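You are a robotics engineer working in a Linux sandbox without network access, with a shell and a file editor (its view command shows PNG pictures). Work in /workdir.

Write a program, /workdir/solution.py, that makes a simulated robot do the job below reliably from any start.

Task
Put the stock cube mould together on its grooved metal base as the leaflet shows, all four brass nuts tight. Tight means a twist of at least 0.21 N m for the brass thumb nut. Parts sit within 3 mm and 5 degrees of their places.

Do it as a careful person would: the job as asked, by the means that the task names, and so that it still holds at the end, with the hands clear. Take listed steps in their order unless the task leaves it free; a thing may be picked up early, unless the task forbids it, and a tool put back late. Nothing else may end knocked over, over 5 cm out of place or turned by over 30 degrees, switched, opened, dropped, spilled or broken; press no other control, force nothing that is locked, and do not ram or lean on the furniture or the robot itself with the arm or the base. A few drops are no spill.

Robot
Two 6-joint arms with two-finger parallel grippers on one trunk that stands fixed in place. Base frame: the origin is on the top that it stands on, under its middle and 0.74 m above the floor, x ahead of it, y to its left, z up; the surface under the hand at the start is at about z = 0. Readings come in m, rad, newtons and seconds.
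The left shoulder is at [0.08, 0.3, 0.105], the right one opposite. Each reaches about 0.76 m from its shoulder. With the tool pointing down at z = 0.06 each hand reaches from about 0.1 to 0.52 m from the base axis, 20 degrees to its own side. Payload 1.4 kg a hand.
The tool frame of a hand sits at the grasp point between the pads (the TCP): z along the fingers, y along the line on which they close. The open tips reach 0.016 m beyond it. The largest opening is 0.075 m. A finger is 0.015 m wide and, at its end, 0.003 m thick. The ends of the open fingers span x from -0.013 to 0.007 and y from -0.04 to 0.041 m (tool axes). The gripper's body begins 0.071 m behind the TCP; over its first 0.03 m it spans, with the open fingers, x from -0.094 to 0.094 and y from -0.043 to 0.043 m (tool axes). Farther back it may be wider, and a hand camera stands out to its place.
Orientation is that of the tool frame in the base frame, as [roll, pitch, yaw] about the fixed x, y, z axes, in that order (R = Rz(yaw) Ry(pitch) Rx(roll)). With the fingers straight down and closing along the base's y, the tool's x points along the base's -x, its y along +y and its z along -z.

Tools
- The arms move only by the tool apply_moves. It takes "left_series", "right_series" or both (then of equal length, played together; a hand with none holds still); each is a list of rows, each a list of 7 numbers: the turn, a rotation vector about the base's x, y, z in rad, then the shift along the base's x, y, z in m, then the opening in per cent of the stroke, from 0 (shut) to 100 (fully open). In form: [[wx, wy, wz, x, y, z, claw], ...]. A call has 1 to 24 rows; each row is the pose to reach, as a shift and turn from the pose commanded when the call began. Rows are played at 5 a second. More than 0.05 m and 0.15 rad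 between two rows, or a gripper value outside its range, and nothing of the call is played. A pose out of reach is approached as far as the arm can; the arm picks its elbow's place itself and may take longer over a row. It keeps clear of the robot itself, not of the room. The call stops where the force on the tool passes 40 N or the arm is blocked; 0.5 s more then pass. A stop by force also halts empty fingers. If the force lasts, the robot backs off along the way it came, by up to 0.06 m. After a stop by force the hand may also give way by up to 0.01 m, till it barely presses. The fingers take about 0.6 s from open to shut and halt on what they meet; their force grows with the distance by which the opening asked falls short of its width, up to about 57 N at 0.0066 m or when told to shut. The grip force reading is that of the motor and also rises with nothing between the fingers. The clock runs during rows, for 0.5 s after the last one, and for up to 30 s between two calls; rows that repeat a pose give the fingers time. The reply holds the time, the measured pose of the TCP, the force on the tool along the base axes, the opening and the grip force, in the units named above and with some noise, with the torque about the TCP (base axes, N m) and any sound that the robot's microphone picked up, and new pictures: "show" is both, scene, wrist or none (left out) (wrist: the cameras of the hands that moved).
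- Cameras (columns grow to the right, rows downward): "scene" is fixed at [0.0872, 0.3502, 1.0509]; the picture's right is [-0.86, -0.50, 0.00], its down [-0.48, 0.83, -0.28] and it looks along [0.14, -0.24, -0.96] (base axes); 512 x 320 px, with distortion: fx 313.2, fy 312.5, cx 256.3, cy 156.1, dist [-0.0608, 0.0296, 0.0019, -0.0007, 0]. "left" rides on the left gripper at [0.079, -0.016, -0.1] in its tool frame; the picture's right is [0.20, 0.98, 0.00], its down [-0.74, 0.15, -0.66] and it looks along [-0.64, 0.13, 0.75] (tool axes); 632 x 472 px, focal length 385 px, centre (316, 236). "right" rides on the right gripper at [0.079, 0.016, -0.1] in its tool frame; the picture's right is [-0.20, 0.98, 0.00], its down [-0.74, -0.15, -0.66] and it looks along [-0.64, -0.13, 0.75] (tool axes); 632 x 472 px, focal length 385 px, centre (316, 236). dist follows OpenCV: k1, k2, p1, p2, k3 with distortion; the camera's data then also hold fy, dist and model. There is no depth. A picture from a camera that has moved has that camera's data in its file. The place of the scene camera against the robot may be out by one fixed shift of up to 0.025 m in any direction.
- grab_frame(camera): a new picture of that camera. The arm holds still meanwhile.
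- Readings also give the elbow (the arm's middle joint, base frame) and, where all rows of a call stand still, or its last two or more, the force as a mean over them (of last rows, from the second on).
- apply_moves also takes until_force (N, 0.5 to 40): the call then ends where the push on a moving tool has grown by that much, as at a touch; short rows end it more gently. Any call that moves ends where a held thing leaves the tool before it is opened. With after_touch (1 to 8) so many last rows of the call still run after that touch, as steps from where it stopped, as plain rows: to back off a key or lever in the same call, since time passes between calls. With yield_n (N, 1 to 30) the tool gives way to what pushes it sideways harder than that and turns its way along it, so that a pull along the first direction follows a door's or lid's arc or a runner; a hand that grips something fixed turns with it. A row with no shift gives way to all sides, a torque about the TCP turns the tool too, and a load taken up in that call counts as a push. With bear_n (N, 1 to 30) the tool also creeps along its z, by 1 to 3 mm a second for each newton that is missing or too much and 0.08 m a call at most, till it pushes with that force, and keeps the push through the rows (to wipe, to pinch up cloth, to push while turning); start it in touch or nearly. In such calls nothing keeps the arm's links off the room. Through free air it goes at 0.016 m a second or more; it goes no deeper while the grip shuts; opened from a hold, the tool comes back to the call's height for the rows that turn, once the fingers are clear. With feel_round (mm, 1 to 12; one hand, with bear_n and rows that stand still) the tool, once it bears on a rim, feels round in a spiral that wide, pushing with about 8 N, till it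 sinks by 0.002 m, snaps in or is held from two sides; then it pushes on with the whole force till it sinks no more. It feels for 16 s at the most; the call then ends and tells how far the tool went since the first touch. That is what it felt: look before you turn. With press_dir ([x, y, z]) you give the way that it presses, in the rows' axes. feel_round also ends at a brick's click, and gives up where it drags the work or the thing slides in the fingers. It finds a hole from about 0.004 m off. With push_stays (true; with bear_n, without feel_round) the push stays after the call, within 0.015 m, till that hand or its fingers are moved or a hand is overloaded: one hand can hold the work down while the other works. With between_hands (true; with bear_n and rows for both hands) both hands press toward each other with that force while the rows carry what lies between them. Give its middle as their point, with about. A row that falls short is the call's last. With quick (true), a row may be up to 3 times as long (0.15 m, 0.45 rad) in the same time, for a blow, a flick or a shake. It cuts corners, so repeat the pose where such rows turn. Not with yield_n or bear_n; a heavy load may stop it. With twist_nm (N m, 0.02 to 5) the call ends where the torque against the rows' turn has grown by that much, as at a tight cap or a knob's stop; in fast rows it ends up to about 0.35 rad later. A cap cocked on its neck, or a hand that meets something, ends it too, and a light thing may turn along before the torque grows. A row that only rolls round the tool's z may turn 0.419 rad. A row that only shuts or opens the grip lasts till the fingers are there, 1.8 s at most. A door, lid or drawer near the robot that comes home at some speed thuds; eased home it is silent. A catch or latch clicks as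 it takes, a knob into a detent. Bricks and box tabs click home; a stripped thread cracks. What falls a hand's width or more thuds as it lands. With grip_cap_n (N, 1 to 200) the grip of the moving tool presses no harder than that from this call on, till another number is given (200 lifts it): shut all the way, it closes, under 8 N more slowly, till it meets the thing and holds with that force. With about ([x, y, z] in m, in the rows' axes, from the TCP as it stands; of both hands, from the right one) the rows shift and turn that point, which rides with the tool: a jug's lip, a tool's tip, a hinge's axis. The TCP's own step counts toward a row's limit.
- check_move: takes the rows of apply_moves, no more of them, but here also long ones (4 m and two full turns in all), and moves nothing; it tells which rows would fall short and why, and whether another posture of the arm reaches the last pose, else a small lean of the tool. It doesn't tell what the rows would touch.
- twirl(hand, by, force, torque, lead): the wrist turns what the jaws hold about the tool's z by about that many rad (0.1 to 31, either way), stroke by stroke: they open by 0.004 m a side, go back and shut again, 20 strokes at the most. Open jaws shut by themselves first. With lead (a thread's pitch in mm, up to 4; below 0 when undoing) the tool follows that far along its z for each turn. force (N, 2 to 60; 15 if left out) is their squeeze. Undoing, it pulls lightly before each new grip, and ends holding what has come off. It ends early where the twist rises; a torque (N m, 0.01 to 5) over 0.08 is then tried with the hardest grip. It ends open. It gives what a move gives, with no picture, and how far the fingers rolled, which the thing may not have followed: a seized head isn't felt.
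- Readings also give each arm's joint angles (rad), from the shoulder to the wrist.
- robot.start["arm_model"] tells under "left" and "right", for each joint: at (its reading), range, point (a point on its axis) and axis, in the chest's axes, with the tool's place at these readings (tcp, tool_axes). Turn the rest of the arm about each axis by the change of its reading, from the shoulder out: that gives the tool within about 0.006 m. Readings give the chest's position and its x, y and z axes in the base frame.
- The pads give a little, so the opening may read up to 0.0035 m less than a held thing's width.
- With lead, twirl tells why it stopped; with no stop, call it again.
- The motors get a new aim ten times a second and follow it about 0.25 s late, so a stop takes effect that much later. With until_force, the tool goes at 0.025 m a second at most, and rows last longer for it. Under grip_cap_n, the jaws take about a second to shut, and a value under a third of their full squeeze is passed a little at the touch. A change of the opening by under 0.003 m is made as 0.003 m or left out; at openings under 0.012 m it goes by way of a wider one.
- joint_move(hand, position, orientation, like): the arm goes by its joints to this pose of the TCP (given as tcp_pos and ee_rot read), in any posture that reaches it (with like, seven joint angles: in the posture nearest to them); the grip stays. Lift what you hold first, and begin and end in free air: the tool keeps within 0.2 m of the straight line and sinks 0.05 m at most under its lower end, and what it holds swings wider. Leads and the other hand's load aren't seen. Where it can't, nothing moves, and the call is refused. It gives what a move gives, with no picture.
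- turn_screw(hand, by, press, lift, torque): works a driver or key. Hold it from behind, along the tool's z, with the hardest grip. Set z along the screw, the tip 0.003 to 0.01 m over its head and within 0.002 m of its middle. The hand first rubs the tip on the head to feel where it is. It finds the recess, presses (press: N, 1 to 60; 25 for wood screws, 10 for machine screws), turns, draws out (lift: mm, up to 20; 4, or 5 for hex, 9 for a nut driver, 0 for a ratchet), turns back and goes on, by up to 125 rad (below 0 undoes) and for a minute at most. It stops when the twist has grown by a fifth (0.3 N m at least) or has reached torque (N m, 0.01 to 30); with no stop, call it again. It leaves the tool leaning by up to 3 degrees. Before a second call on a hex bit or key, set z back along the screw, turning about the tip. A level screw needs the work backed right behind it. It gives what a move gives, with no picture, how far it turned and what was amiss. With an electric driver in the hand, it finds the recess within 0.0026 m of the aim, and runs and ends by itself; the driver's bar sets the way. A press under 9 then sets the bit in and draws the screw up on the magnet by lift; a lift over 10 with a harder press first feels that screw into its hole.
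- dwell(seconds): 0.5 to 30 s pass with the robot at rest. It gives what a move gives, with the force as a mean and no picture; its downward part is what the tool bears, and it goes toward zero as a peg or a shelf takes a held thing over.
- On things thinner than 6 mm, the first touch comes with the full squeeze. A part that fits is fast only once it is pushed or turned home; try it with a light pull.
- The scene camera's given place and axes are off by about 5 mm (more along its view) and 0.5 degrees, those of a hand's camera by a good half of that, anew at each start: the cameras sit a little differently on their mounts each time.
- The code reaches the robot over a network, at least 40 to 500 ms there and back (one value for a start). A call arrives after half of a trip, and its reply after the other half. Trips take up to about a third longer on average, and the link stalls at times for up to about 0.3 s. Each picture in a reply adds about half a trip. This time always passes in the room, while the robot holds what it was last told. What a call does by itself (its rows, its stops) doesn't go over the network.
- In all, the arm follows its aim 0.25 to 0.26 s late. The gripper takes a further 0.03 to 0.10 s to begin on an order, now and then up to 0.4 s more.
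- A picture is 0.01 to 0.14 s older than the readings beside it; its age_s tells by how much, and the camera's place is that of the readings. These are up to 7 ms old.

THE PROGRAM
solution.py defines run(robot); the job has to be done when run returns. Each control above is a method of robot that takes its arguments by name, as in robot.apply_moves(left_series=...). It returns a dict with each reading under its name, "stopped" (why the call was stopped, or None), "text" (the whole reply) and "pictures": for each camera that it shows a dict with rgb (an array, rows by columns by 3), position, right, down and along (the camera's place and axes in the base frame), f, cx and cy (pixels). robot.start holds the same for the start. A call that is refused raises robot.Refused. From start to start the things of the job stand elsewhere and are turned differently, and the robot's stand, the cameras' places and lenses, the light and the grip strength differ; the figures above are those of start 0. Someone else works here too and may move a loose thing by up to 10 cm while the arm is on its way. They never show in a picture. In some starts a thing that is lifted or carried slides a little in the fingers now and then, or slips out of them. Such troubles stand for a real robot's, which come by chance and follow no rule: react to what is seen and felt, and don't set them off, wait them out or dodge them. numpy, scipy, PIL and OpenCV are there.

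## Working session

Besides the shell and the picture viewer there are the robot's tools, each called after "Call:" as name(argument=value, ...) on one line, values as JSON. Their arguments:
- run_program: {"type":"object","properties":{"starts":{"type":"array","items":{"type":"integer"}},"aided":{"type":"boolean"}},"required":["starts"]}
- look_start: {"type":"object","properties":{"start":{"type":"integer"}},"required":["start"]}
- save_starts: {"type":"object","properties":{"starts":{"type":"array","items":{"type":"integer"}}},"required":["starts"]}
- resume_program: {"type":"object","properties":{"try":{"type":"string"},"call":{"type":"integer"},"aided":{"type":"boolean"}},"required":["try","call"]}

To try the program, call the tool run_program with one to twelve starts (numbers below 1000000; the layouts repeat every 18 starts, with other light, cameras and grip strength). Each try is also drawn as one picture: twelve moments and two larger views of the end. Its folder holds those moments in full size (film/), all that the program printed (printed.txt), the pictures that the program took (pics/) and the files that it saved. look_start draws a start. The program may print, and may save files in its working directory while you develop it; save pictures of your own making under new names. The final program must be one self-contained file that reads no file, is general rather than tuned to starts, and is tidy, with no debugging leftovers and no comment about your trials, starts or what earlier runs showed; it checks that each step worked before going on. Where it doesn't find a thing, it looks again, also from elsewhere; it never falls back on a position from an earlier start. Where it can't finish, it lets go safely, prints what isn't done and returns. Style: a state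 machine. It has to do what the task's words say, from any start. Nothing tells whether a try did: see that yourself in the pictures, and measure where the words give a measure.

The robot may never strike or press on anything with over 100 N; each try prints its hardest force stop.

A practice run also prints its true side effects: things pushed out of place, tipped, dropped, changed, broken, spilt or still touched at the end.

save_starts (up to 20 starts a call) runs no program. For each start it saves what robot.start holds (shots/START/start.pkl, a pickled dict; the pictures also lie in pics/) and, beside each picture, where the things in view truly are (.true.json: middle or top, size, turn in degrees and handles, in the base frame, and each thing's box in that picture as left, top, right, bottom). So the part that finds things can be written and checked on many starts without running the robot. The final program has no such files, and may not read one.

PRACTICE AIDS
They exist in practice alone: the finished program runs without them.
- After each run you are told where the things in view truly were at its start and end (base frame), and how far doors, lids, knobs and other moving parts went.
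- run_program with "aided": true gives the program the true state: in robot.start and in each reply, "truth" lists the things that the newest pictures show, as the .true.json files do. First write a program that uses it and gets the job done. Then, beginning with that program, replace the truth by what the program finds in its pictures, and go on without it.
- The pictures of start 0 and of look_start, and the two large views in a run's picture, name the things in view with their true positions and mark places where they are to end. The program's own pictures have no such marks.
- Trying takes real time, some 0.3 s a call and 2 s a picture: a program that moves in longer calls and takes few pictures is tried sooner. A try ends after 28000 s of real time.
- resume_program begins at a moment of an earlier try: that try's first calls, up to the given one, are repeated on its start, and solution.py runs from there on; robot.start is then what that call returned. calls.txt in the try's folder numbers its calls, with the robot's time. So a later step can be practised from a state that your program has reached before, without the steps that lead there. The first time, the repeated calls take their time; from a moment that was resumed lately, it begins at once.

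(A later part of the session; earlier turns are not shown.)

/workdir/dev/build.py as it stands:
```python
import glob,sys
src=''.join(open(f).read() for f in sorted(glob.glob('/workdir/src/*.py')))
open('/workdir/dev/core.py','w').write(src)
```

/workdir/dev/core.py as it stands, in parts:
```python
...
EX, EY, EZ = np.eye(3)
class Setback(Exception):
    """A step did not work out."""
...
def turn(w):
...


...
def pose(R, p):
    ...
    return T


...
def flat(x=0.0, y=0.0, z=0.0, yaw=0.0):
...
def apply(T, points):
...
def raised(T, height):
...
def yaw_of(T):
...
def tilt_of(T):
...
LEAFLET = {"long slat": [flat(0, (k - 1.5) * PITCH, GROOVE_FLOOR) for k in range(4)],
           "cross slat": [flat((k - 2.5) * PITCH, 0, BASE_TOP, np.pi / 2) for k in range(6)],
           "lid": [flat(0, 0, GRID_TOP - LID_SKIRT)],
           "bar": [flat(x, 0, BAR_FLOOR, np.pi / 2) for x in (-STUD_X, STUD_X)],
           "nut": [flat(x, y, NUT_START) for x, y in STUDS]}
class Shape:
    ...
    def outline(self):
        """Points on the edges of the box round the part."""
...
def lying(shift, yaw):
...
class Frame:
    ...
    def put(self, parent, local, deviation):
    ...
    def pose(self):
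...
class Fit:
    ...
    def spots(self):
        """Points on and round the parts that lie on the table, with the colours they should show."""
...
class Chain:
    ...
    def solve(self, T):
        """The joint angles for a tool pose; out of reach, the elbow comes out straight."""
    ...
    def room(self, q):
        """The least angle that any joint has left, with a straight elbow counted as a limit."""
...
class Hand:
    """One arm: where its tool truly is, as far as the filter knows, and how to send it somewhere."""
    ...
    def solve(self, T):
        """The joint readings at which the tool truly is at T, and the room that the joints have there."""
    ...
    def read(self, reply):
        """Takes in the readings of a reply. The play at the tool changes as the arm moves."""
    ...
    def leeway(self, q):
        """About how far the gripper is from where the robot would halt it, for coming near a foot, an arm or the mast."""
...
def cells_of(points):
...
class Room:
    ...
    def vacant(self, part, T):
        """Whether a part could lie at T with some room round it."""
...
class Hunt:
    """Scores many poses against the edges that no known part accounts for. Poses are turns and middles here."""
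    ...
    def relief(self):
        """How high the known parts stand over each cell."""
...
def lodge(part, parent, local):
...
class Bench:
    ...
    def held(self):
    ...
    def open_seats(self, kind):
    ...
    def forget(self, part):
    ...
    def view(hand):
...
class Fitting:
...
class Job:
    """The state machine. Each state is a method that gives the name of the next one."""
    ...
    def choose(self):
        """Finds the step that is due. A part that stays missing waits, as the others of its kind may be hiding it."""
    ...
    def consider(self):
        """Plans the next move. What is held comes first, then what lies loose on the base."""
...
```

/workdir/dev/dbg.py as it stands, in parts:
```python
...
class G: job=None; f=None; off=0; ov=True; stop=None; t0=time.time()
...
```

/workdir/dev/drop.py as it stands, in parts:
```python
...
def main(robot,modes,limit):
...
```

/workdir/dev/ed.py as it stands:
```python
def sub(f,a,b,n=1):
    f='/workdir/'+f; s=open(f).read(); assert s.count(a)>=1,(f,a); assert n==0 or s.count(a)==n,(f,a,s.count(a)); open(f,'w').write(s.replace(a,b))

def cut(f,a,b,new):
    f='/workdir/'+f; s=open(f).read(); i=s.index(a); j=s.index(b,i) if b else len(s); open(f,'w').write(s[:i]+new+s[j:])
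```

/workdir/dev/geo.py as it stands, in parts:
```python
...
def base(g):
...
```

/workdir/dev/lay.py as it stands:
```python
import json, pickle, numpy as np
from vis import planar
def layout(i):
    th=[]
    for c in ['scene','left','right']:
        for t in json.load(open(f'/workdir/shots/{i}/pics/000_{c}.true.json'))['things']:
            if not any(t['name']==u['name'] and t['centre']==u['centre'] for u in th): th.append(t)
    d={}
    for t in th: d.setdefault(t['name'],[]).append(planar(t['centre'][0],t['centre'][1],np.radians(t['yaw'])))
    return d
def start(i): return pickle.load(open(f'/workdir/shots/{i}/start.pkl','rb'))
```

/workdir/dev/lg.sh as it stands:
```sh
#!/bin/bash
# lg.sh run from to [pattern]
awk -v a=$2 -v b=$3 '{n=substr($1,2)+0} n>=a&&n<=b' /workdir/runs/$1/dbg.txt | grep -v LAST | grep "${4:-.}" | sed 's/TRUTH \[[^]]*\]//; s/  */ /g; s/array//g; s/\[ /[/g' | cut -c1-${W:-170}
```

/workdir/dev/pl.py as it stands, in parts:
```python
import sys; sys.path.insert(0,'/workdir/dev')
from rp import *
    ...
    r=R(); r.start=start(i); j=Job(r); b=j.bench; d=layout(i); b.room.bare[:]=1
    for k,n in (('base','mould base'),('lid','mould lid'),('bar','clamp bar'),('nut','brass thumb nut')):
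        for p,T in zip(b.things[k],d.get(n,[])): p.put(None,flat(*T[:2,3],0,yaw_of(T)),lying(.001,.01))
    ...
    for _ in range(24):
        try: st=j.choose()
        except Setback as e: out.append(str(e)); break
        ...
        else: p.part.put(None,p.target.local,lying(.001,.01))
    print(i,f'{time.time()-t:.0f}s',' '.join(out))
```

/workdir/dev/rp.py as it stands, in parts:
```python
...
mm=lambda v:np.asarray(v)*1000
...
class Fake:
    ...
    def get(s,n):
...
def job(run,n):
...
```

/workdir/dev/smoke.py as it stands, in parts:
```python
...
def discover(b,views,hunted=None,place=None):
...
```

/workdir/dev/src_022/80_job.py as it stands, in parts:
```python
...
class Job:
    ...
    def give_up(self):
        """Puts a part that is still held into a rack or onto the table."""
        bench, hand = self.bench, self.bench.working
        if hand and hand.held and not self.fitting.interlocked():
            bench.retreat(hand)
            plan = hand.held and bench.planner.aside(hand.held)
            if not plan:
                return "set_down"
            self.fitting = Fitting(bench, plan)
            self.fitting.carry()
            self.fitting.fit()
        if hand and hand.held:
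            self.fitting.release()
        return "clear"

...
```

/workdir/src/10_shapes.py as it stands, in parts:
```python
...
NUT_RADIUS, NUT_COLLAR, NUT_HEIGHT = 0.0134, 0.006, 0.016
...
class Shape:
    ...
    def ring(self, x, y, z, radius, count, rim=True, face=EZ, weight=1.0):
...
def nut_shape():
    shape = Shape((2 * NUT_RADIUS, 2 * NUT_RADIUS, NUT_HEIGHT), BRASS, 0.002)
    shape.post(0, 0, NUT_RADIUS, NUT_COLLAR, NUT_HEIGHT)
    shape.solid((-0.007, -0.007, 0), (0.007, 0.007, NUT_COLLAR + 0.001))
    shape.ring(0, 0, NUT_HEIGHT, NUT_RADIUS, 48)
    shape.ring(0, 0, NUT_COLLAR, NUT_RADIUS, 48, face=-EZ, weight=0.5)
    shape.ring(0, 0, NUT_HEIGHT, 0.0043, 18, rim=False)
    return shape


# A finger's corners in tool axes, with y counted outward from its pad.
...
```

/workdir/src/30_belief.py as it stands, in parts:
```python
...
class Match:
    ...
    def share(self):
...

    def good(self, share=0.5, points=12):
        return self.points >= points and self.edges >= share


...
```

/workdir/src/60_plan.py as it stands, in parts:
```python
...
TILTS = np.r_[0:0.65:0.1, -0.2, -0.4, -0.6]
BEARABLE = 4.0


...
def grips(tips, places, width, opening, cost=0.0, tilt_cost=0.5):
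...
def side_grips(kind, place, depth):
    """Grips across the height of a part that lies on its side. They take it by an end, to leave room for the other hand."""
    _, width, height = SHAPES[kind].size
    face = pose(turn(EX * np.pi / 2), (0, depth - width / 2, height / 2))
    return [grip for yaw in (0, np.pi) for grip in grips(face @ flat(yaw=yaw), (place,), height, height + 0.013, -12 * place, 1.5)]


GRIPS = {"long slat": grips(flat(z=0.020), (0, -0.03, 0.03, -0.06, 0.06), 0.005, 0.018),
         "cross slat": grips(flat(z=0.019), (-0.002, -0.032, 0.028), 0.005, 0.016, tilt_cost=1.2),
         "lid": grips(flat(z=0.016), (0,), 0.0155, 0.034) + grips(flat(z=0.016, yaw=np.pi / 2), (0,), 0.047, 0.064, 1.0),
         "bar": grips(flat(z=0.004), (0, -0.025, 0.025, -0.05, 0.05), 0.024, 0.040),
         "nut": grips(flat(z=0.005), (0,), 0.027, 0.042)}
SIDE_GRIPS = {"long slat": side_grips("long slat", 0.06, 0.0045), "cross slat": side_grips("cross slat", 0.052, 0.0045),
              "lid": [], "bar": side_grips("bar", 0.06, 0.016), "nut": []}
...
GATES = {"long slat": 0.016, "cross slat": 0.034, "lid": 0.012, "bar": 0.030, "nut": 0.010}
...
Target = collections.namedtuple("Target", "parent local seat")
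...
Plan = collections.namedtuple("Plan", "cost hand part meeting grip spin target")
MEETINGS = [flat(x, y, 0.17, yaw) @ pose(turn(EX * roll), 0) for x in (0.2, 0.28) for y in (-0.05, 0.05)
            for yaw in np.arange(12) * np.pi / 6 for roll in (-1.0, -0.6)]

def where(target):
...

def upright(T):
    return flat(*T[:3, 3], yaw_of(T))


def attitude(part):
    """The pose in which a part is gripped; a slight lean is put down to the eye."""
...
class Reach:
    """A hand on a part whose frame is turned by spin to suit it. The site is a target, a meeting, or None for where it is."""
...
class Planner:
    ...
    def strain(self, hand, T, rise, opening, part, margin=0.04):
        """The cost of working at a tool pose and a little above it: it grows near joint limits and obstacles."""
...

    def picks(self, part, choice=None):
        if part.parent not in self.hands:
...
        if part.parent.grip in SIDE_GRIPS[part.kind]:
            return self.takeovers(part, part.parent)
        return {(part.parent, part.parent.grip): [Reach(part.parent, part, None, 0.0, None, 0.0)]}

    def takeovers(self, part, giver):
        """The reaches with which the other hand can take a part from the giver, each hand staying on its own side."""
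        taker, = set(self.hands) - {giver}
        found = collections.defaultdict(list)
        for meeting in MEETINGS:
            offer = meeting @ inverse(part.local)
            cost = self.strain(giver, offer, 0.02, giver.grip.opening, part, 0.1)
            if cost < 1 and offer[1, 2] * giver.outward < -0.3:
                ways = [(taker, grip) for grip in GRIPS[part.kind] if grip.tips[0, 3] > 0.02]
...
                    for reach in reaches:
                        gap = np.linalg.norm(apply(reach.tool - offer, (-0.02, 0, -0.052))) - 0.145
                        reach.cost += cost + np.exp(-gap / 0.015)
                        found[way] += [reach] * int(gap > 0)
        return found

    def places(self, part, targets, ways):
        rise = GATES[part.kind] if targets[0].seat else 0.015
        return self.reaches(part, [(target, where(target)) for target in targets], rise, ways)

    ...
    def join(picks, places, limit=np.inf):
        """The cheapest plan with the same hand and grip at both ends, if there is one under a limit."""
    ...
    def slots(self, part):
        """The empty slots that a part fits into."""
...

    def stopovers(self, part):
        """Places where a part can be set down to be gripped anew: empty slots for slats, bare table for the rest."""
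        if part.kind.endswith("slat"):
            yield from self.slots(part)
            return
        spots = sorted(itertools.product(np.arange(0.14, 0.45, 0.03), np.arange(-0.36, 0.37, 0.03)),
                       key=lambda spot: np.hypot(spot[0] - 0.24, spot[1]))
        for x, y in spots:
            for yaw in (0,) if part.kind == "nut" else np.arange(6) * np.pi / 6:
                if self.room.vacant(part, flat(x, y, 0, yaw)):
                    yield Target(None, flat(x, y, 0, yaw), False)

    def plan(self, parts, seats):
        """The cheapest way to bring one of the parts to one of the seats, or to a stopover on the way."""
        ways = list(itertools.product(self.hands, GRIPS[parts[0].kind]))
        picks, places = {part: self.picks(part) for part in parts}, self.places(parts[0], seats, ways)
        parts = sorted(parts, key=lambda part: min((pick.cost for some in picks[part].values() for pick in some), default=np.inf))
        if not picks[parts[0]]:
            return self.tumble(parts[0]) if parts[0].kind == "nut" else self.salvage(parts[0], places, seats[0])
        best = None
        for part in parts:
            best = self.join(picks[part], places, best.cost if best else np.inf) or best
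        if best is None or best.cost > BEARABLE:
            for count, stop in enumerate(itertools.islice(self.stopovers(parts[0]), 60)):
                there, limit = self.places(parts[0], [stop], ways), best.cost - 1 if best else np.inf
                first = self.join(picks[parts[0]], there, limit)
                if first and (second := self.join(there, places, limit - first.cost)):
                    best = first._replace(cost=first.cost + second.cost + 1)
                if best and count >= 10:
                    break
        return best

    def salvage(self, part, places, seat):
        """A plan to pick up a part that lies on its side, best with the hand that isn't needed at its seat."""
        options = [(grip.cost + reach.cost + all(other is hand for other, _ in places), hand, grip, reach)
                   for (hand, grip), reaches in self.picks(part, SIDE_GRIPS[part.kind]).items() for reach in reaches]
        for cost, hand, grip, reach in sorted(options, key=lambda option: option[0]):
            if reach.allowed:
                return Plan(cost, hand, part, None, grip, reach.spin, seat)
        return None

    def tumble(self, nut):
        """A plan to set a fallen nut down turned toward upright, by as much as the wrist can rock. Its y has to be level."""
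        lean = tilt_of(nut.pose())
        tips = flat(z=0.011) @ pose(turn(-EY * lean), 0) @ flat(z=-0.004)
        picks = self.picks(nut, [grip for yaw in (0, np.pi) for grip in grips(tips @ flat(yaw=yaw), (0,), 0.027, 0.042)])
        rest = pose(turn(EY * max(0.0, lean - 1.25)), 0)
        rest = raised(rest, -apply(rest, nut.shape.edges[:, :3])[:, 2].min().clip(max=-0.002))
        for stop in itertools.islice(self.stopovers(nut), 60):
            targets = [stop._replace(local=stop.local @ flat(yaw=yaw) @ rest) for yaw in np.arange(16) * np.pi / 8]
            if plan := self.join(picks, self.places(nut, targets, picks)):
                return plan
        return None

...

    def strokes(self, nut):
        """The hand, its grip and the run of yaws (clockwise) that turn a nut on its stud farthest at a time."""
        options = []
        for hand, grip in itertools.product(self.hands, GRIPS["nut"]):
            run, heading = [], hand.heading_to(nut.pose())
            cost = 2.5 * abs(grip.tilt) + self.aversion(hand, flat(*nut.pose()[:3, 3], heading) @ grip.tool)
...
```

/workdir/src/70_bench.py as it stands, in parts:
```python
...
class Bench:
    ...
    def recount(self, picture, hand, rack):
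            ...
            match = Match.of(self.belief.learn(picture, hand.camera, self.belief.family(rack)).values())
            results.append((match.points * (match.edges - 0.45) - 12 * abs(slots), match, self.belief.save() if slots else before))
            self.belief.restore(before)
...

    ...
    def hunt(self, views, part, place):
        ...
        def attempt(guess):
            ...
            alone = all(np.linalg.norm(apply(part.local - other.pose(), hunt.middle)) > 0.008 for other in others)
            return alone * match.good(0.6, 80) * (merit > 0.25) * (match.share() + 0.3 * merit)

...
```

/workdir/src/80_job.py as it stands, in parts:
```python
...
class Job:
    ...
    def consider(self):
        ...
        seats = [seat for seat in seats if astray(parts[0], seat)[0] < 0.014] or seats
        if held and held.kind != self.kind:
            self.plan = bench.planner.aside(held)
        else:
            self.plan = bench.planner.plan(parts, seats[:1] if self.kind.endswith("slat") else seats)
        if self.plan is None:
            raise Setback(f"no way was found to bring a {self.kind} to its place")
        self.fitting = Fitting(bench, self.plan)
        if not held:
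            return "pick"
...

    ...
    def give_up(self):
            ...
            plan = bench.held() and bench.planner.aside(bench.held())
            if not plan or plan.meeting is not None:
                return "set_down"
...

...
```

```bash
cd /workdir; cat > /tmp/e4.py <<'EOF'
import sys; sys.path.insert(0,'/workdir/dev')
from ed import *
f='src/60_plan.py'
sub(f,'return self.takeovers(part, part.parent)','return self.takeovers(part, part.parent, part.parent.grip)')
cut(f,'    def takeovers(self','    def places(self','''    def takeovers(self, part, giver, hold):
        """The reaches with which the other hand can take a part from the giver, each hand staying on its own side."""
        ways = [(hand, grip) for hand in self.hands for grip in GRIPS[part.kind] if hand is not giver and grip.tips[0, 3] > 0.02]
        found = collections.defaultdict(list)
        for meeting in MEETINGS:
            offer = meeting @ hold.tool
            if offer[1, 2] * giver.outward < -0.3 and (cost := self.strain(giver, offer, 0.02, hold.opening, part, 0.1)) < 1:
                for way, reaches in self.reaches(part, [(meeting, meeting)], 0.04, ways).items():
                    for reach in reaches:
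                        if (gap := np.linalg.norm(apply(reach.tool - offer, (-0.02, 0, -0.052))) - 0.145) > 0:
                            reach.cost += cost + np.exp(-gap / 0.015)
                            found[way].append(reach)
        return found

''')
cut(f,'        if not picks[parts[0]]:','    def tumble(self','''        if not picks[parts[0]]:
            return self.tumble(parts[0]) if parts[0].kind == "nut" else self.salvage(parts[0], places)
        best = None
        for part in parts[1:]:
            best = self.join(picks[part], places, best.cost if best else np.inf) or best
        return self.route(parts[0], picks[parts[0]], places, best)

    def route(self, part, picks, places, best=None):
        """Improves on the best plan so far, if need be by way of a stopover."""
        best = self.join(picks, places, best.cost if best else np.inf) or best
        if best is None or best.cost > BEARABLE:
            for count, stop in enumerate(itertools.islice(self.stopovers(part), 60)):
                there, limit = self.places(part, [stop]), best.cost - 1 if best else np.inf
                first = self.join(picks, there, limit)
                if first and (second := self.join(there, places, limit - first.cost)):
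                    best = first._replace(cost=first.cost + second.cost + 1)
                if best and count >= 10:
                    break
        return best

    def salvage(self, part, places):
        """A plan to pick up a part that lies on its side, so that the other hand can take it over and bring it on."""
        options = [(grip.cost + reach.cost, hand, grip, reach)
                   for (hand, grip), reaches in self.picks(part, SIDE_GRIPS[part.kind]).items() for reach in reaches]
        plans, tried = [], collections.Counter()
        for cost, hand, grip, reach in sorted(options, key=lambda option: option[0]):
            tried[hand] += 1
            if tried[hand] <= (4 if plans else 12) and reach.allowed:
                if rest := self.route(part, self.takeovers(part, hand, grip), places):
                    plans.append(Plan(cost + rest.cost, hand, part, None, grip, reach.spin, rest.target))
        return min(plans, key=lambda plan: plan.cost, default=None)

''')
sub(f,'''        ways = list(itertools.product(self.hands, GRIPS[parts[0].kind]))
        picks, places = {part: self.picks(part) for part in parts}, self.places(parts[0], seats, ways)
''','''        picks, places = {part: self.picks(part) for part in parts}, self.places(parts[0], seats)
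''')
sub(f,'''    def places(self, part, targets, ways):
        rise = GATES[part.kind] if targets[0].seat else 0.015
''','''    def places(self, part, targets, ways=None):
        rise = GATES[part.kind] if targets[0].seat else 0.015
        ways = itertools.product(self.hands, GRIPS[part.kind]) if ways is None else ways
''')
sub('dev/pl.py','try: st=j.choose()','try: st=j.choose(); st=j.consider() if st=="consider" else st')
EOF
python3 /tmp/e4.py; python3 dev/build.py
cat > dev/pd.py <<'EOF'
"""offline: can fallen slats be brought on?"""
import sys; sys.path.insert(0,'/workdir/dev')
from rp import *
import time
from lay import layout,start
Hand.barred=lambda s,T:s.leeway(s.solve(T)[0])<0.008
class R:
    class Refused(Exception): pass
for i in range(int(sys.argv[1]),18,2):
    rnd=np.random.default_rng(i)
    r=R(); r.start=start(i); j=Job(r); b=j.bench; d=layout(i); b.room.bare[:]=1
    for k,n in (('base','mould base'),('lid','mould lid'),('bar','clamp bar'),('nut','brass thumb nut')):
        for p,T in zip(b.things[k],d.get(n,[])): p.put(None,flat(*T[:2,3],0,yaw_of(T)),lying(.001,.01))
    for n in ('long','cross'):
        Ts=d[n+' slat']; b.things[n+' rack'][0].put(None,flat(*np.mean([t[:2,3] for t in Ts],0),0,yaw_of(Ts[0])),lying(.001,.01))
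    out=[]; t=time.time()
    for kind in ('long slat','cross slat'):
        for n in range(4):
            p=b.things[kind][n]; seat=b.open_seats(kind)[rnd.integers(len(LEAFLET[kind]))]; keep=p.parent,p.local; u=(n+rnd.random())/4
            xy=p.pose()[:2,3]*(1-u)+where(seat)[:2,3]*u; p.parent=p.local=p.seat=None
            T=flat(*xy,0,rnd.uniform(0,6.3))@pose(turn(EX*np.pi/2),0); h=Hunt(b.belief,p.shape).relief()[cells_of(apply(T,p.shape.outline()))].max()
            p.put(None,raised(T,min(h,.045)+.0025),lying(.001,.01)); q=b.planner.plan([p],[seat])
            out.append(f'{kind[0]}{q.hand.side[0].upper()}{q.cost:.1f}' if q else kind[0]+'--%d'%len(b.planner.picks(p,SIDE_GRIPS[kind]))); lodge(p,*keep)
    print(i,f'{time.time()-t:.0f}s',mm(b.base.local[:2,3]),' '.join(out))
EOF
export OMP_NUM_THREADS=1; python3 dev/pd.py 0 > /tmp/pd0.txt & python3 dev/pd.py 1 > /tmp/pd1.txt; wait; sort -n /tmp/pd0.txt /tmp/pd1.txt
```

```text
0 28s [371. 114.] l--6 lL1.9 lR1.6 l--7 cL3.0 cL2.0 cL3.0 c--7
1 14s [273. 110.] lR2.4 lL1.7 lL2.7 lL2.5 cL1.7 cL1.7 cL2.3 cL2.8
2 32s [382.  56.] lL2.0 lL1.9 lL3.1 lL2.7 c--5 c--6 c--20 cL3.8
3 29s [374.   1.] lR4.3 lL1.5 lL1.5 lL2.4 c--5 cL2.7 cL3.3 cR3.0
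4 31s [381. -75.] lR3.4 lL1.5 lL2.1 lL2.2 cL3.2 c--8 cR5.1 cL2.6
5 59s [326. 222.] l--11 l--8 l--8 l--8 c--5 c--9 cL3.0 cL3.0
6 25s [ 388. -183.] lL2.1 lL2.1 lR2.5 lR3.4 c--6 cR3.4 cL2.2 cR4.9
7 27s [ 390. -193.] lL1.4 lL1.5 lL4.5 lR3.8 cL3.2 c--4 cR5.9 cL4.1
8 16s [307.  84.] lL1.7 lR2.7 lL2.4 lL2.4 cL2.4 cL2.9 cL2.3 cL2.5
9 20s [253.  79.] lL2.4 lL4.1 lL2.2 lL2.1 c--3 cL2.0 cL2.0 cL2.0
10 34s [381. -94.] lR1.2 lL1.4 lR1.9 lR2.0 cL2.0 cR5.1 cL2.8 cR5.5
11 27s [386. 122.] lL4.1 lR2.9 lL2.3 l--17 c--15 cL2.9 c--7 c--12
12 24s [388. -10.] lR2.5 lL1.5 lL2.4 lR2.9 cL4.0 cL3.1 cR4.2 cL2.7
13 20s [226.  73.] lL2.9 lR2.1 lR3.8 lR2.2 cL2.9 cL2.5 cL2.0 cR2.2
14 17s [302. 179.] lL3.9 lL4.3 lL2.2 lL3.1 c--9 c--7 c--13 c--12
15 34s [368. 110.] l--17 lL3.1 l--9 lR1.9 cL4.0 cL3.5 cL3.1 cR3.1
16 42s [397. -79.] lR2.4 lL1.3 lR2.6 lR2.8 cL2.2 cR3.7 cL2.0 c--18
17 36s [399.  -4.] lL3.4 lL2.2 lL1.5 lL3.3 cL3.3 c--7 cL2.9 c--20
```

```bash
cd /workdir; cat > /tmp/e5.py <<'EOF'
import sys; sys.path.insert(0,'/workdir/dev')
from ed import *
f='src/60_plan.py'
cut(f,'    def stopovers(self, part):','    def plan(self, parts','''    def spots(self, part, yaws, lean=(0, 0, 0)):
        """Targets on the bare table for a part that leans by a turn, those between the arms first."""
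        rest = pose(turn(lean), 0)
        rest = raised(rest, -apply(rest, [(0, 0, 0), *part.shape.edges[:, :3]])[:, 2].min())
        points = itertools.product(np.arange(0.14, 0.45, 0.03), np.arange(-0.36, 0.37, 0.03))
        for (x, y), yaw in itertools.product(sorted(points, key=lambda point: np.hypot(point[0] - 0.24, point[1])), yaws):
            if self.room.vacant(part, T := flat(x, y, 0, yaw) @ rest):
                yield Target(None, T, False)

    def stopovers(self, part):
        """Places where a part can be set down upright to be gripped anew."""
        return self.slots(part) if part.kind.endswith("slat") else self.spots(part, YAWS[:1 if part.kind == "nut" else 6])

    def put_down(self, part, picks, targets):
        """The cheapest plan to one of the first few targets that can be reached."""
        plans = (self.join(picks, self.places(part, [target], picks)) for target in itertools.islice(targets, 1000))
        return min(itertools.islice(filter(None, plans), 12), key=lambda plan: plan.cost, default=None)

''')
sub(f,'''MEETINGS = [flat(x, y, 0.17, yaw) @ pose(turn(EX * roll), 0) for x in (0.2, 0.28) for y in (-0.05, 0.05)
            for yaw in np.arange(12) * np.pi / 6 for roll in (-1.0, -0.6)]''','''MEETINGS = [flat(x, y, 0.17, yaw) @ pose(turn(EX * roll), 0)
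            for x, y, yaw, roll in itertools.product((0.2, 0.28), (-0.05, 0.05), YAWS, (-1.0, -0.6))]''')
sub(f,'BEARABLE = 4.0\n','YAWS = np.arange(12) * np.pi / 6\nON_ITS_SIDE = -EX * np.pi / 2\nBEARABLE = 4.0\n')
sub(f,'face = pose(turn(EX * np.pi / 2),','face = pose(turn(-ON_ITS_SIDE),')
cut(f,'    def picks(self, part, choice=None):','    def takeovers(','''    def picks(self, part, choice=None):
        if (hand := part.parent) not in self.hands:
            return self.reaches(part, [(None, attitude(part))], 0.02, itertools.product(self.hands, choice or GRIPS[part.kind]))
        if hand.grip in SIDE_GRIPS[part.kind] and not choice:
            return self.takeovers(part, hand, hand.grip)
        return {(hand, hand.grip): [Reach(hand, part, None, 0.0, None, 0.0)]}

''')
cut(f,'    def salvage(self','    def strokes(self','''    def salvage(self, part, places):
        """A plan to pick up a part that lies on its side: for the other hand to take over, or else to lay it between the arms."""
        picks, plans, tried = self.picks(part, SIDE_GRIPS[part.kind]), [], collections.Counter()
        options = [(grip.cost + reach.cost, hand, grip, reach) for (hand, grip), reaches in picks.items() for reach in reaches]
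        for cost, hand, grip, reach in sorted(options, key=lambda option: option[0]):
            tried[hand] += 1
            if tried[hand] <= (4 if plans else 8) and reach.allowed:
                if rest := self.route(part, self.takeovers(part, hand, grip), places):
                    plans.append(Plan(cost + rest.cost, hand, part, None, grip, reach.spin, rest.target))
        return cheapest(plans) or self.put_down(part, picks, self.spots(part, YAWS, ON_ITS_SIDE))

    def tumble(self, nut):
        """A plan to set a fallen nut down turned toward upright, by as much as the wrist can rock. Its y has to be level."""
        lean = tilt_of(nut.pose())
        tips = flat(z=0.011) @ pose(turn(-EY * lean), 0) @ flat(z=-0.004)
        picks = self.picks(nut, [grip for yaw in (0, np.pi) for grip in grips(tips @ flat(yaw=yaw), (0,), 0.027, 0.042)])
        return self.put_down(nut, picks, self.spots(nut, YAWS, EY * max(0.0, lean - 1.25)))

    def aside(self, part):
        """A plan to set a held part down anywhere safe."""
        grip = part.parent.grip
        targets = self.spots(part, YAWS, ON_ITS_SIDE) if grip in SIDE_GRIPS[part.kind] else self.stopovers(part)
        return self.put_down(part, self.picks(part, [grip]), targets)

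''')
sub(f,'''        return min(itertools.islice(filter(None, plans), 12), key=lambda plan: plan.cost, default=None)''','''        return cheapest(itertools.islice(filter(None, plans), 12))''')
sub(f,'''def upright(T):''','''def cheapest(plans):
    return min(plans, key=lambda plan: plan.cost, default=None)


def upright(T):''')
f='src/80_job.py'
sub(f,'''        if held and held.kind != self.kind:
            self.plan = bench.planner.aside(held)
        else:
            self.plan = bench.planner.plan(parts, seats[:1] if self.kind.endswith("slat") else seats)
        if self.plan is None:
            raise Setback(f"no way was found to bring a {self.kind} to its place")
        self.fitting = Fitting(bench, self.plan)
''','''        plan = parts[0].kind == self.kind and bench.planner.plan(parts, seats[:1] if self.kind.endswith("slat") else seats)
        self.plan = plan or held and (bench.planner.aside(held) or self.plan)
        if not self.plan:
            raise Setback(f"no way was found to bring a {self.kind} to its place")
        self.fitting = Fitting(bench, self.plan)
''')
sub(f,'if not plan or plan.meeting is not None:','if not plan:')
sub('dev/pd.py',"{q.cost:.1f}' if q","{q.cost:.1f}'+'>'*(not q.target.seat)+'_'*(q.target.parent is None) if q")
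EOF
python3 /tmp/e5.py; grep -n "SIDE_GRIPS\[self.kind\]" src/80_job.py
```

```text
86:        return "consider" if self.plan.grip in SIDE_GRIPS[self.kind] else "carry"
```

```bash
cd /workdir; python3 - <<'EOF'
import sys; sys.path.insert(0,'/workdir/dev')
from ed import *
sub('src/80_job.py','held and (bench.planner.aside(held) or self.plan)','held and bench.planner.aside(held)')
EOF
python3 dev/build.py; export OMP_NUM_THREADS=1; python3 dev/pd.py 0 > /tmp/pd0.txt & python3 dev/pd.py 1 > /tmp/pd1.txt; wait; sort -n /tmp/pd0.txt /tmp/pd1.txt
```

```text
0 26s [371. 114.] lL2.0>_ lL1.9 lR1.6 lL1.3>_ cL3.0 cL2.0 cL3.0 cL1.1>_
1 15s [273. 110.] lR2.4 lL1.7 lL2.7 lL2.5 cL1.7 cL1.7 cL2.3 cL2.8
2 25s [382.  56.] lL2.0 lL1.9 lL3.1 lL2.7 cL0.7>_ cL0.8>_ cL0.2>_ cL3.8
3 29s [374.   1.] lR4.3 lL1.5 lL1.5 lL2.4 cL0.6>_ cL2.7 cL0.5>_ cR3.0
4 38s [381. -75.] lR3.4 lL1.5 lL2.1 lL2.2 cL3.2 cL2.3>_ cR5.1> cL2.6
5 53s [326. 222.] lL1.1>_ lL1.2>_ lL1.0>_ lL1.0>_ cL0.7>_ cL1.1>_ cL3.0 cL3.0
6 28s [ 388. -183.] lL2.1 lL2.1 lR2.5> lR3.4> cR0.9>_ cR3.4 cL2.2 cR4.9>
7 30s [ 390. -193.] lL1.4 lL1.5 lL4.5> lR3.8> cL3.2 cL1.6>_ cR5.9> cL4.1
8 19s [307.  84.] lL1.7 lR2.7 lL2.4 lL2.4 cL2.4 cL2.9 cL2.3 cL2.5
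9 25s [253.  79.] lL2.4 lL4.1> lL2.2 lL2.1 cL2.4>_ cL2.0 cL2.0 cL2.0
10 36s [381. -94.] lR1.2 lL1.4 lR1.9 lR2.0 cL2.0 cR5.1> cL2.8 cR5.5>
11 26s [386. 122.] lL4.1 lR2.9 lL2.3 lL1.0>_ cL0.5>_ cL2.9 cL1.1>_ cL1.1>_
12 31s [388. -10.] lR2.5 lL1.5 lL2.4 lR2.9 cL4.0 cL3.1 cR4.2> cL2.7
13 22s [226.  73.] lL2.9 lR2.1 lR3.8 lR2.2 cL2.9 cL2.5 cL2.0 cR2.2
14 22s [302. 179.] lL3.9 lL4.3 lL2.2 lL3.1 cL1.3>_ cL0.4>_ cL1.6>_ cL1.4>_
15 32s [368. 110.] lL0.3>_ lL3.1 lL1.7>_ lR1.9 cL4.0 cL3.5 cL3.1 cR3.1
16 40s [397. -79.] lR2.4 lL1.3 lR2.6 lR2.8 cL2.2 cR3.7> cL2.0 cR1.0>_
17 34s [399.  -4.] lL3.4 lL2.2 lL1.5 lL3.3 cL3.3 cL1.4>_ cL0.3>_ cL0.9>_
```

```bash
cd /workdir; export OMP_NUM_THREADS=1; for s in 2 3; do python3 dev/smoke.py 0 0.04 $s 2>&1 | tail -3; done;  python3 dev/smoke.py 0 0.15 4 2>&1 | tail -3; python3 dev/smoke.py 0 0.12 5 2>&1 | tail -3; ls runs/022_start22/ck | tr '\n' ' '; dev/lg.sh 022_start22 470 505
```

```text
AttributeError: 'NoneType' object has no attribute 'grip'

613 calls
AttributeError: 'NoneType' object has no attribute 'grip'

1121 calls
search: right arm: force
Not done: 3 x long slat not in place, 6 x cross slat not in place, 1 x lid not in place, 2 x bar not in place, 4 x nut not in place, 4 x nut not tight
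150 calls
search: left arm: force
Not done: 4 x long slat not in place, 6 x cross slat not in place, 1 x lid not in place, 2 x bar not in place, 4 x nut not in place, 4 x nut not tight
149 calls
0000.pkl 0029.pkl 0043.pkl 0047.pkl 0051.pkl 0054.pkl 0055.pkl 0065.pkl 0069.pkl 0077.pkl 0080.pkl 0081.pkl 0088.pkl 0092.pkl 0098.pkl 0101.pkl 0102.pkl 0109.pkl 0113.pkl 0119.pkl 0122.pkl 0123.pkl 0138.pkl 0142.pkl 0173.pkl 0176.pkl 0177.pkl 0187.pkl 0191.pkl 0220.pkl 0223.pkl 0224.pkl 0231.pkl 0235.pkl 0252.pkl 0255.pkl 0256.pkl 0265.pkl 0269.pkl 0290.pkl 0293.pkl 0294.pkl 0305.pkl 0309.pkl 0329.pkl 0332.pkl 0333.pkl 0340.pkl 0344.pkl 0362.pkl 0365.pkl 0366.pkl 0375.pkl 0384.pkl 0411.pkl 0414.pkl 0416.pkl 0425.pkl 0429.pkl 0441.pkl 0444.pkl 0445.pkl 0452.pkl 0456.pkl 0466.pkl 0469.pkl 0470.pkl 0478.pkl 0489.pkl 0496.pkl 0500.pkl 0513.pkl 0516.pkl 0517.pkl 0523.pkl 0526.pkl 0537.pkl 0542.pkl 0551.pkl 0554.pkl 0555.pkl 0562.pkl 0563.pkl 0570.pkl 0574.pkl 0587.pkl 0590.pkl 0591.pkl 0595.pkl 0602.pkl 0606.pkl 0614.pkl 0617.pkl 0618.pkl 0681.pkl 0758.pkl 0856.pkl 0921.pkl 0964.pkl 0979.pkl 1010.pkl 1048.pkl 1061.pkl 1073.pkl 1084.pkl 1097.pkl 1100.pkl [470] obs r OK b377:0.82 b115:0.86 0.5s F [-2.3 -2.1 -1.3] op 40.0
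[470] INSPECT bar#4 [-0.3 0.4 0.9 -9.5 10.3 -6.6] inbase [-60.1 -2.3 60. ] yaw -6.0 tilt 0 [0.054, 0.066]
[470] STATE progress 1411s
[470] STATE choose 1411s
[470] PLAN (0.18, 'right', 'nut#8', 'tilt', 0.0, ([0., 0., 5.]), 'seat', ([-60., 80., 73.])) 1.1s
[470] STATE pick 1412s
[472] travel right [1.8 -0.6 -0.7 2.6 0.8 -6.4]
[473] obs r OK n84:0.85 0.3s F [0. 0.1 1.4] op 42.8
[474] go [-0.2 -0. -0.1 1.2 -0.1 -3.8] F [-0.2 -1.1 1. ]
[475] obs r OK n84:0.81 0.3s F [-0.7 0. 0.6] op 42.8
[476] go [0. -0.7 0.4 -1.4 -1.9 -3. ] F [0.1 0.4 2.3]
[477] obs r OK n84:0.73 | n84:0.81 0.4s F [0. 0. 1.1] op 42.8
[478] open 0 -> 0.0268 50.8 F [0.2 -0.3 3.7] T [10. 60. 50.]
[478] STATE carry 1426s
[479] SETBACK right arm: stopped in row 4 (right hand): the held thing left the tool; the commanded pose is now the measured one
[479] STATE recover 1427s
[480] open 0 -> 0.0 35.1 F [-1. -0.1 0.7] T [0. -10. -20.]
[482] open 0.014 -> 0.014 0.0 F [-0.8 0. 0.1] T [30. 10. 0.]
[483] go [0.2 -0.7 0.8 -6.2 -4.5 -1.5] F [0. 0.2 -1.7]
[483] DROPPED nut#8 [256.1 -511.1 40. ]
[484] travel right [-0. 0.3 -1.1 -7.6 3. 4.7]
[485] obs r FAIL n0:0.00 0.0s F [1.2 -0.9 0.6] op 74.4
[486] travel right [-1.7 -0.4 -0.2 5.7 1.9 -10.8]
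[487] obs r FAIL n0:0.00 0.0s F [1.5 -1.4 1.7] op 74.4
[488] travel right [1.1 -0.4 1.8 -7.7 -1.1 7.3]
[489] obs r FAIL n0:0.00 0.0s F [-1.5 2.2 -0.7] op 74.4
[489] STATE choose 1440s
[489] PLAN (0.18, 'right', 'nut#6', 'tilt', 0.0, ([0., 0., 5.]), 'seat', ([-60., 80., 73.])) 1.0s
[489] STATE pick 1441s
[490] travel right [0.2 -0.9 -1.3 0.9 -3.2 -1.6]
[491] obs r OK n84:0.85 0.4s F [0.6 -0.8 1.6] op 41.6
[491] POOR lid#1:27:0.54
[492] go [-0.2 0.5 -0.6 0.9 5.2 -2.5] F [-0.6 -0.6 1.6]
[493] obs r OK n84:0.86 0.4s F [1.3 -0.7 0.6] op 41.6
[494] go [-0.1 0. -0.5 6.2 -1.5 -3.2] F [-0.1 -1.2 1.4]
[495] obs r OK n84:0.78 | n84:0.79 0.6s F [0.7 0.5 1.7] op 41.6
[496] open 0 -> 0.0268 51.6 F [1.2 -0.3 0.4] T [-50. 20. -30.]
[496] STATE carry 1453s
[497] go [0.5 1. 2.7 2.9 -2.8 1.5] F [0.6 2.4 -1.6]
[498] obs r OK n54:0.82 0.4s F [-0.3 1.1 -1.3] op 26.8
[498] rel [-112.6 1.9 -35.5 -1.6 -0.8 1282.5] 
[499] travel right [1.7 -0.9 0.7 8.1 -6.2 -5.5]
[500] obs r OK b538:0.81 n53:0.84 0.5s F [-1.9 0. -1.8] op 26.8
[500] rel [-2.1 0.3 39.5 -8.5 0.7 6.5] 
[500] STATE fit 1464s
[501] go [0.1 0.1 2.2 4.6 3. 4.3] F [0.1 0.6 0.4]
[502] obs r OK b416:0.82 n53:0.84 0.5s F [0.7 1. 0.4] op 26.8
[502] rel [-0.3 -0.3 7.5 -3.7 -5.3 -2.3] 
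[503] go [-0.4 1.6 -1.3 4.7 2.7 3.3] F [0. 0. -0.4]
[504] settle 1 [-1. 0.9 -0.5 0. 5.2 3.6]
[505] step [-1.4 0.1 -3. -0.4 6.1 2.1] F [0.9 -0.1 0.5] T [-30. 70. 10.] 
```

```bash
cd /workdir; export OMP_NUM_THREADS=1; python3 dev/smoke.py 0 0.04 2 2>&1 | tail -12; grep -A16 CRASH /tmp/smoke/dbg.txt | tail -12; tail -12 /tmp/smoke/dbg.txt
```

```text
pick: the nut isn't where it was
carry: right arm: force
carry: the nut isn't where it was
consider: no way was found to bring a nut to its place
pick: right arm: force
carry: right arm: force
consider: no way was found to bring a nut to its place
CRASH lan.grip.width
                                                                                                                   ^^^^^^^^^^^
AttributeError: 'NoneType' object has no attribute 'grip'

613 calls
    self.state = getattr(self, self.state)()
                 ~~~~~~~~~~~~~~~~~~~~~~~~~^^
  File "/workdir/dev/dbg.py", line 113, in g
    try: return f(s)
                ~^^^
  File "/workdir/dev/core.py", line 2420, in recover
    bench.retreat(hand)
    ~~~~~~~~~~~~~^^^^^^
  File "/workdir/dev/core.py", line 1801, in retreat
    hand.relax()
    ~~~~~~~~~~^^
  File "/workdir/dev/core.py", line 1092, in relax
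    self.play(changes, claws, **options)
    ~~~~~~~~~^^^^^^^^^^^^^^^^^^^^^^^^^^^
  File "/workdir/dev/core.py", line 1041, in play
    reply = self.robot.apply_moves(**{self.side + "_series": series}, **options)
  File "/workdir/dev/rec.py", line 18, in call
    try: r=getattr(s._r,name)(**kw)
           ~~~~~~~~~~~~~~~~~~^^^^^^
  File "/workdir/dev/smoke.py", line 23, in apply_moves
    op=0 if j.state=='recover' and rnd.random()<.7 else 0.027 if j.state=='screw' else h.grip.width if h.held else j.plan.grip.width
                                                                                                                   ^^^^^^^^^^^
AttributeError: 'NoneType' object has no attribute 'grip'
```

```bash
cd /workdir; export OMP_NUM_THREADS=1; sed -i 's/else j.plan.grip.width$/else j.plan.grip.width if j.plan else 0/' dev/smoke.py; cat > /tmp/h1.py <<'EOF'
import sys,os; sys.path.insert(0,'/workdir/dev')
from rp import *
j=job('022_start22',478); b=j.bench; os.makedirs('/tmp/hh/ov',exist_ok=True); os.chdir('/tmp/hh')
import dbg; dbg.G.f=sys.stdout; dbg.G.job=j; j.robot._n=1
for k in('long slat','cross slat'): b.things[k]=[p for p in b.belief.parts if p.kind==k]
h=b.hands[1]; p=h.held; b.forget(p); h.held=None; views=[]
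for n in range(479,490):
    if n in(485,487,489): j.robot.n=n-1; views.append(b.view(h))
    else: h.read(j.robot.get(n))
b.discover(views,p,b.last_seen[p])
EOF
python3 /tmp/h1.py | sed 's/  */ /g'
```

```text
Traceback (most recent call last):
  File "/tmp/h1.py", line 3, in <module>
    j=job('022_start22',478); b=j.bench; os.makedirs('/tmp/hh/ov',exist_ok=True); os.chdir('/tmp/hh')
  File "/workdir/dev/rp.py", line 21, in job
    j=pickle.load(open(f'{d}/ck/{n:04d}.pkl','rb'))
TypeError: Plan.__new__() missing 1 required positional argument: 'target'
```

```bash
cd /workdir; export OMP_NUM_THREADS=1; sed -i "s/^j=job(/P=core.Plan; core.Plan=collections.namedtuple('Plan','cost hand part grip spin target')\nj=job(/" /tmp/h1.py; python3 /tmp/h1.py | sed 's/  */ /g'
```

```text
[0] FORGET nut#8 [ 253.6 -510.7 -0. ]
[0] obs r FAIL n0:0.00 0.0s F [-1.5 2.2 -0.7] op 74.4
[0] obs r FAIL n0:0.00 0.0s F [-1.5 2.2 -0.7] op 74.4
[0] obs r FAIL n0:0.00 0.0s F [-1.5 2.2 -0.7] op 74.4
[0] obs r FAIL n0:0.00 0.0s F [-1.5 2.2 -0.7] op 74.4
[0] obs r FAIL n0:0.00 0.0s F [-1.5 2.2 -0.7] op 74.4
[0] obs r FAIL n0:0.00 0.0s F [-1.5 2.2 -0.7] op 74.4
[0] cand 0.98 merit 0.58 85:0.84 85:0.82 85:0.83 mid [ 255.5 -510.4 7.3] x [99.9 -0. -3.6] z [ 3.6 2.8 99.9]
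[0] cand 1.03 merit 0.65 54:0.88 53:0.91 53:0.85 mid [ 254.1 -510.4 11.9] x [-57.1 -82.1 0.2] z [ 3.4 -2.6 -99.9]
[0] cand 1.00 merit 0.59 53:0.87 53:0.90 54:0.84 mid [ 255.7 -509.1 11.9] x [100. -0. 0.] z [ 0. -3.7 -99.9]
[0] cand 1.01 merit 0.59 53:0.89 53:0.90 54:0.83 mid [ 255.7 -509.1 11.9] x [100. 0. 0.8] z [ 0.8 -3.7 -99.9]
[0] cand 0.97 merit 0.54 85:0.84 85:0.83 85:0.83 mid [ 255.6 -508.6 7.6] x [99.9 -0. -3.6] z [ 3.6 2.4 99.9]
[0] cand 0.96 merit 0.54 85:0.84 85:0.83 85:0.82 mid [ 255.6 -508.6 7.6] x [99.9 -0. -3.7] z [ 3.7 2.2 99.9]
[0] cand 1.00 merit 0.69 84:0.83 85:0.82 84:0.81 mid [ 254. -509.9 7.5] x [-57. -82. 4.5] z [ 3.4 3.2 99.9]
[0] cand 1.02 merit 0.63 53:0.88 53:0.90 54:0.83 mid [ 255.5 -510.8 11.6] x [100. -0. -0.3] z [ -0.3 -3.6 -99.9]
[0] cand 1.05 merit 0.70 54:0.89 53:0.90 53:0.86 mid [ 253.8 -509.1 13.9] x [99.8 -6.4 0.4] z [ 0.2 -3.9 -99.9]
[0] cand 1.01 merit 0.72 84:0.83 85:0.82 84:0.81 mid [ 254.4 -509.3 7.4] x [-83.7 -54.5 5.1] z [ 3.5 4. 99.9]
[0] HUNT nut#8 [ 253.6 -510.7] 11s ('mid [ 253.8 -509.1 13.9] x [-4.4 99.8 -3.9] z [ 0.2 -3.9 -99.9]', None, False, '')
```

```bash
cd /workdir; python3 - <<'EOF'
import cv2,glob,numpy as np
fs=[f'runs/022_start22/im/{n}' for n in sorted(__import__('os').listdir('runs/022_start22/im')) if 540<int(n[:4])<625]
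ims=[np.clip(cv2.imread(f).astype('f')*1.5,0,255).astype('uint8')[:380] for f in fs[::5][:6]]
print(fs[::5][:6])
cv2.imwrite('/tmp/a.png',np.vstack([np.hstack(ims[:3]),np.hstack(ims[3:6])]))
EOF
```

```text
['runs/022_start22/im/0542_right.png', 'runs/022_start22/im/0558_right.png', 'runs/022_start22/im/0572_right.png', 'runs/022_start22/im/0584_right.png', 'runs/022_start22/im/0597_right.png', 'runs/022_start22/im/0608_right.png']
```

View /tmp/a.png

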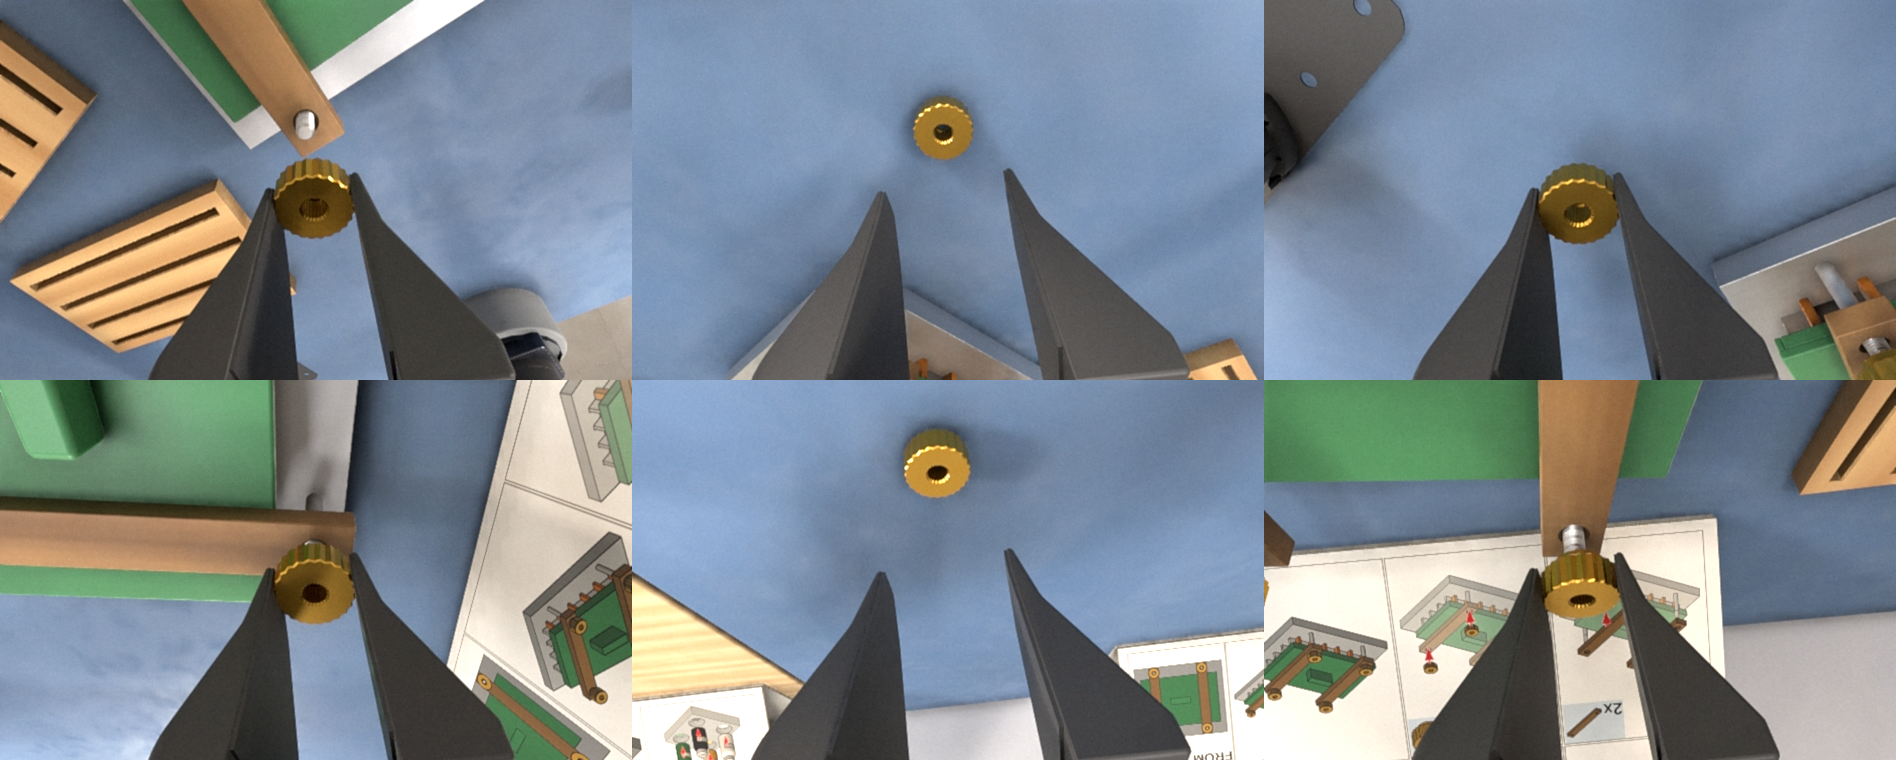

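```bash
cd /workdir; python3 - <<'EOF'
import sys; sys.path.insert(0,'/workdir/dev')
from ed import *
sub('src/10_shapes.py','''    shape.ring(0, 0, NUT_HEIGHT, 0.0043, 18, rim=False)
''','''    shape.ring(0, 0, NUT_HEIGHT, 0.0043, 18, rim=False)
    shape.ring(0, 0, 0, 0.0043, 18, rim=False, face=-EZ)
    shape.ring(0, 0, 0, 0.008, 28, rim=False, face=-EZ, weight=0.5)
''')
sub('src/70_bench.py','(match.share() + 0.3 * merit)','match.evidence()')
sub('src/70_bench.py','results.append((match.points * (match.edges - 0.45) - 12','results.append((match.evidence() - 12')
sub('src/30_belief.py','''    def good(self,''','''    def evidence(self):
        return self.points * (self.edges - 0.45)

    def good(self,''')
EOF
python3 dev/build.py; export OMP_NUM_THREADS=1; python3 /tmp/h1.py | sed 's/  */ /g' | grep -v obs
cat > solution.py <<'EOF'
import sys; sys.path.insert(0,'/workdir/dev')
import drop
M={0:'slats',1:'slats',5:'slats',6:'slats',2:'cross',4:'cross',14:'cross',3:'rest',7:'rest',11:'rest',13:'nuts',15:'nuts'}
def run(robot): drop.main(robot,M,2700)
EOF
df -h /workdir | tail -1; du -sh runs
```

```text
[0] FORGET nut#8 [ 253.6 -510.7 -0. ]
[0] cand 96.27 merit 0.55 85:0.84 85:0.82 85:0.83 mid [ 255.5 -510.4 7.3] x [99.9 -0. -3.6] z [ 3.6 2.8 99.9]
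[0] cand 57.98 merit 0.54 86:0.66 85:0.74 86:0.63 mid [ 254.3 -509.6 11.9] x [ 60. -80. 2.1] z [ -2.1 -4.1 -99.9]
[0] cand 55.74 merit 0.49 85:0.65 85:0.73 86:0.62 mid [ 255.6 -509. 12. ] x [100. 0. 0.1] z [ 0.1 -2.7 -100. ]
[0] cand 55.32 merit 0.49 85:0.65 85:0.73 86:0.62 mid [ 255.6 -509. 12. ] x [100. 0. 0.1] z [ 0.1 -2.7 -100. ]
[0] cand 55.69 merit 0.53 86:0.65 85:0.71 85:0.64 mid [ 254.1 -510.4 11.8] x [-57.1 -82.1 0.3] z [ 2.2 -2. -100. ]
[0] cand 96.93 merit 0.51 85:0.84 85:0.83 85:0.83 mid [ 255.6 -508.6 7.5] x [99.9 -0. -3.6] z [ 3.6 2.3 99.9]
[0] cand 95.64 merit 0.51 85:0.83 85:0.83 85:0.81 mid [ 255.6 -508.6 7.7] x [99.9 -0. -4.1] z [ 4.1 1.7 99.9]
[0] cand 55.01 merit 0.51 85:0.65 85:0.72 86:0.63 mid [ 255.5 -510.8 11.6] x [100. -0. -0.8] z [ -0.8 -2.5 -100. ]
[0] cand 93.60 merit 0.67 84:0.83 85:0.81 84:0.81 mid [ 254. -509.9 7.5] x [-57. -82. 4.6] z [ 3.4 3.3 99.9]
[0] cand 97.11 merit 0.69 85:0.84 85:0.83 85:0.82 mid [ 254.1 -509.3 7.6] x [ 59.9 -80. -0.1] z [ 4.6 3.3 99.8]
[0] HUNT nut#8 [ 253.6 -510.7] 11s ('mid [ 253.8 -509.5 8. ] x [81.3 58.3 0. ] z [ 0. 0. 100.]', None, True, '')
/dev/vda        252G  6.8G   75G   9% /
4.1G	runs
```

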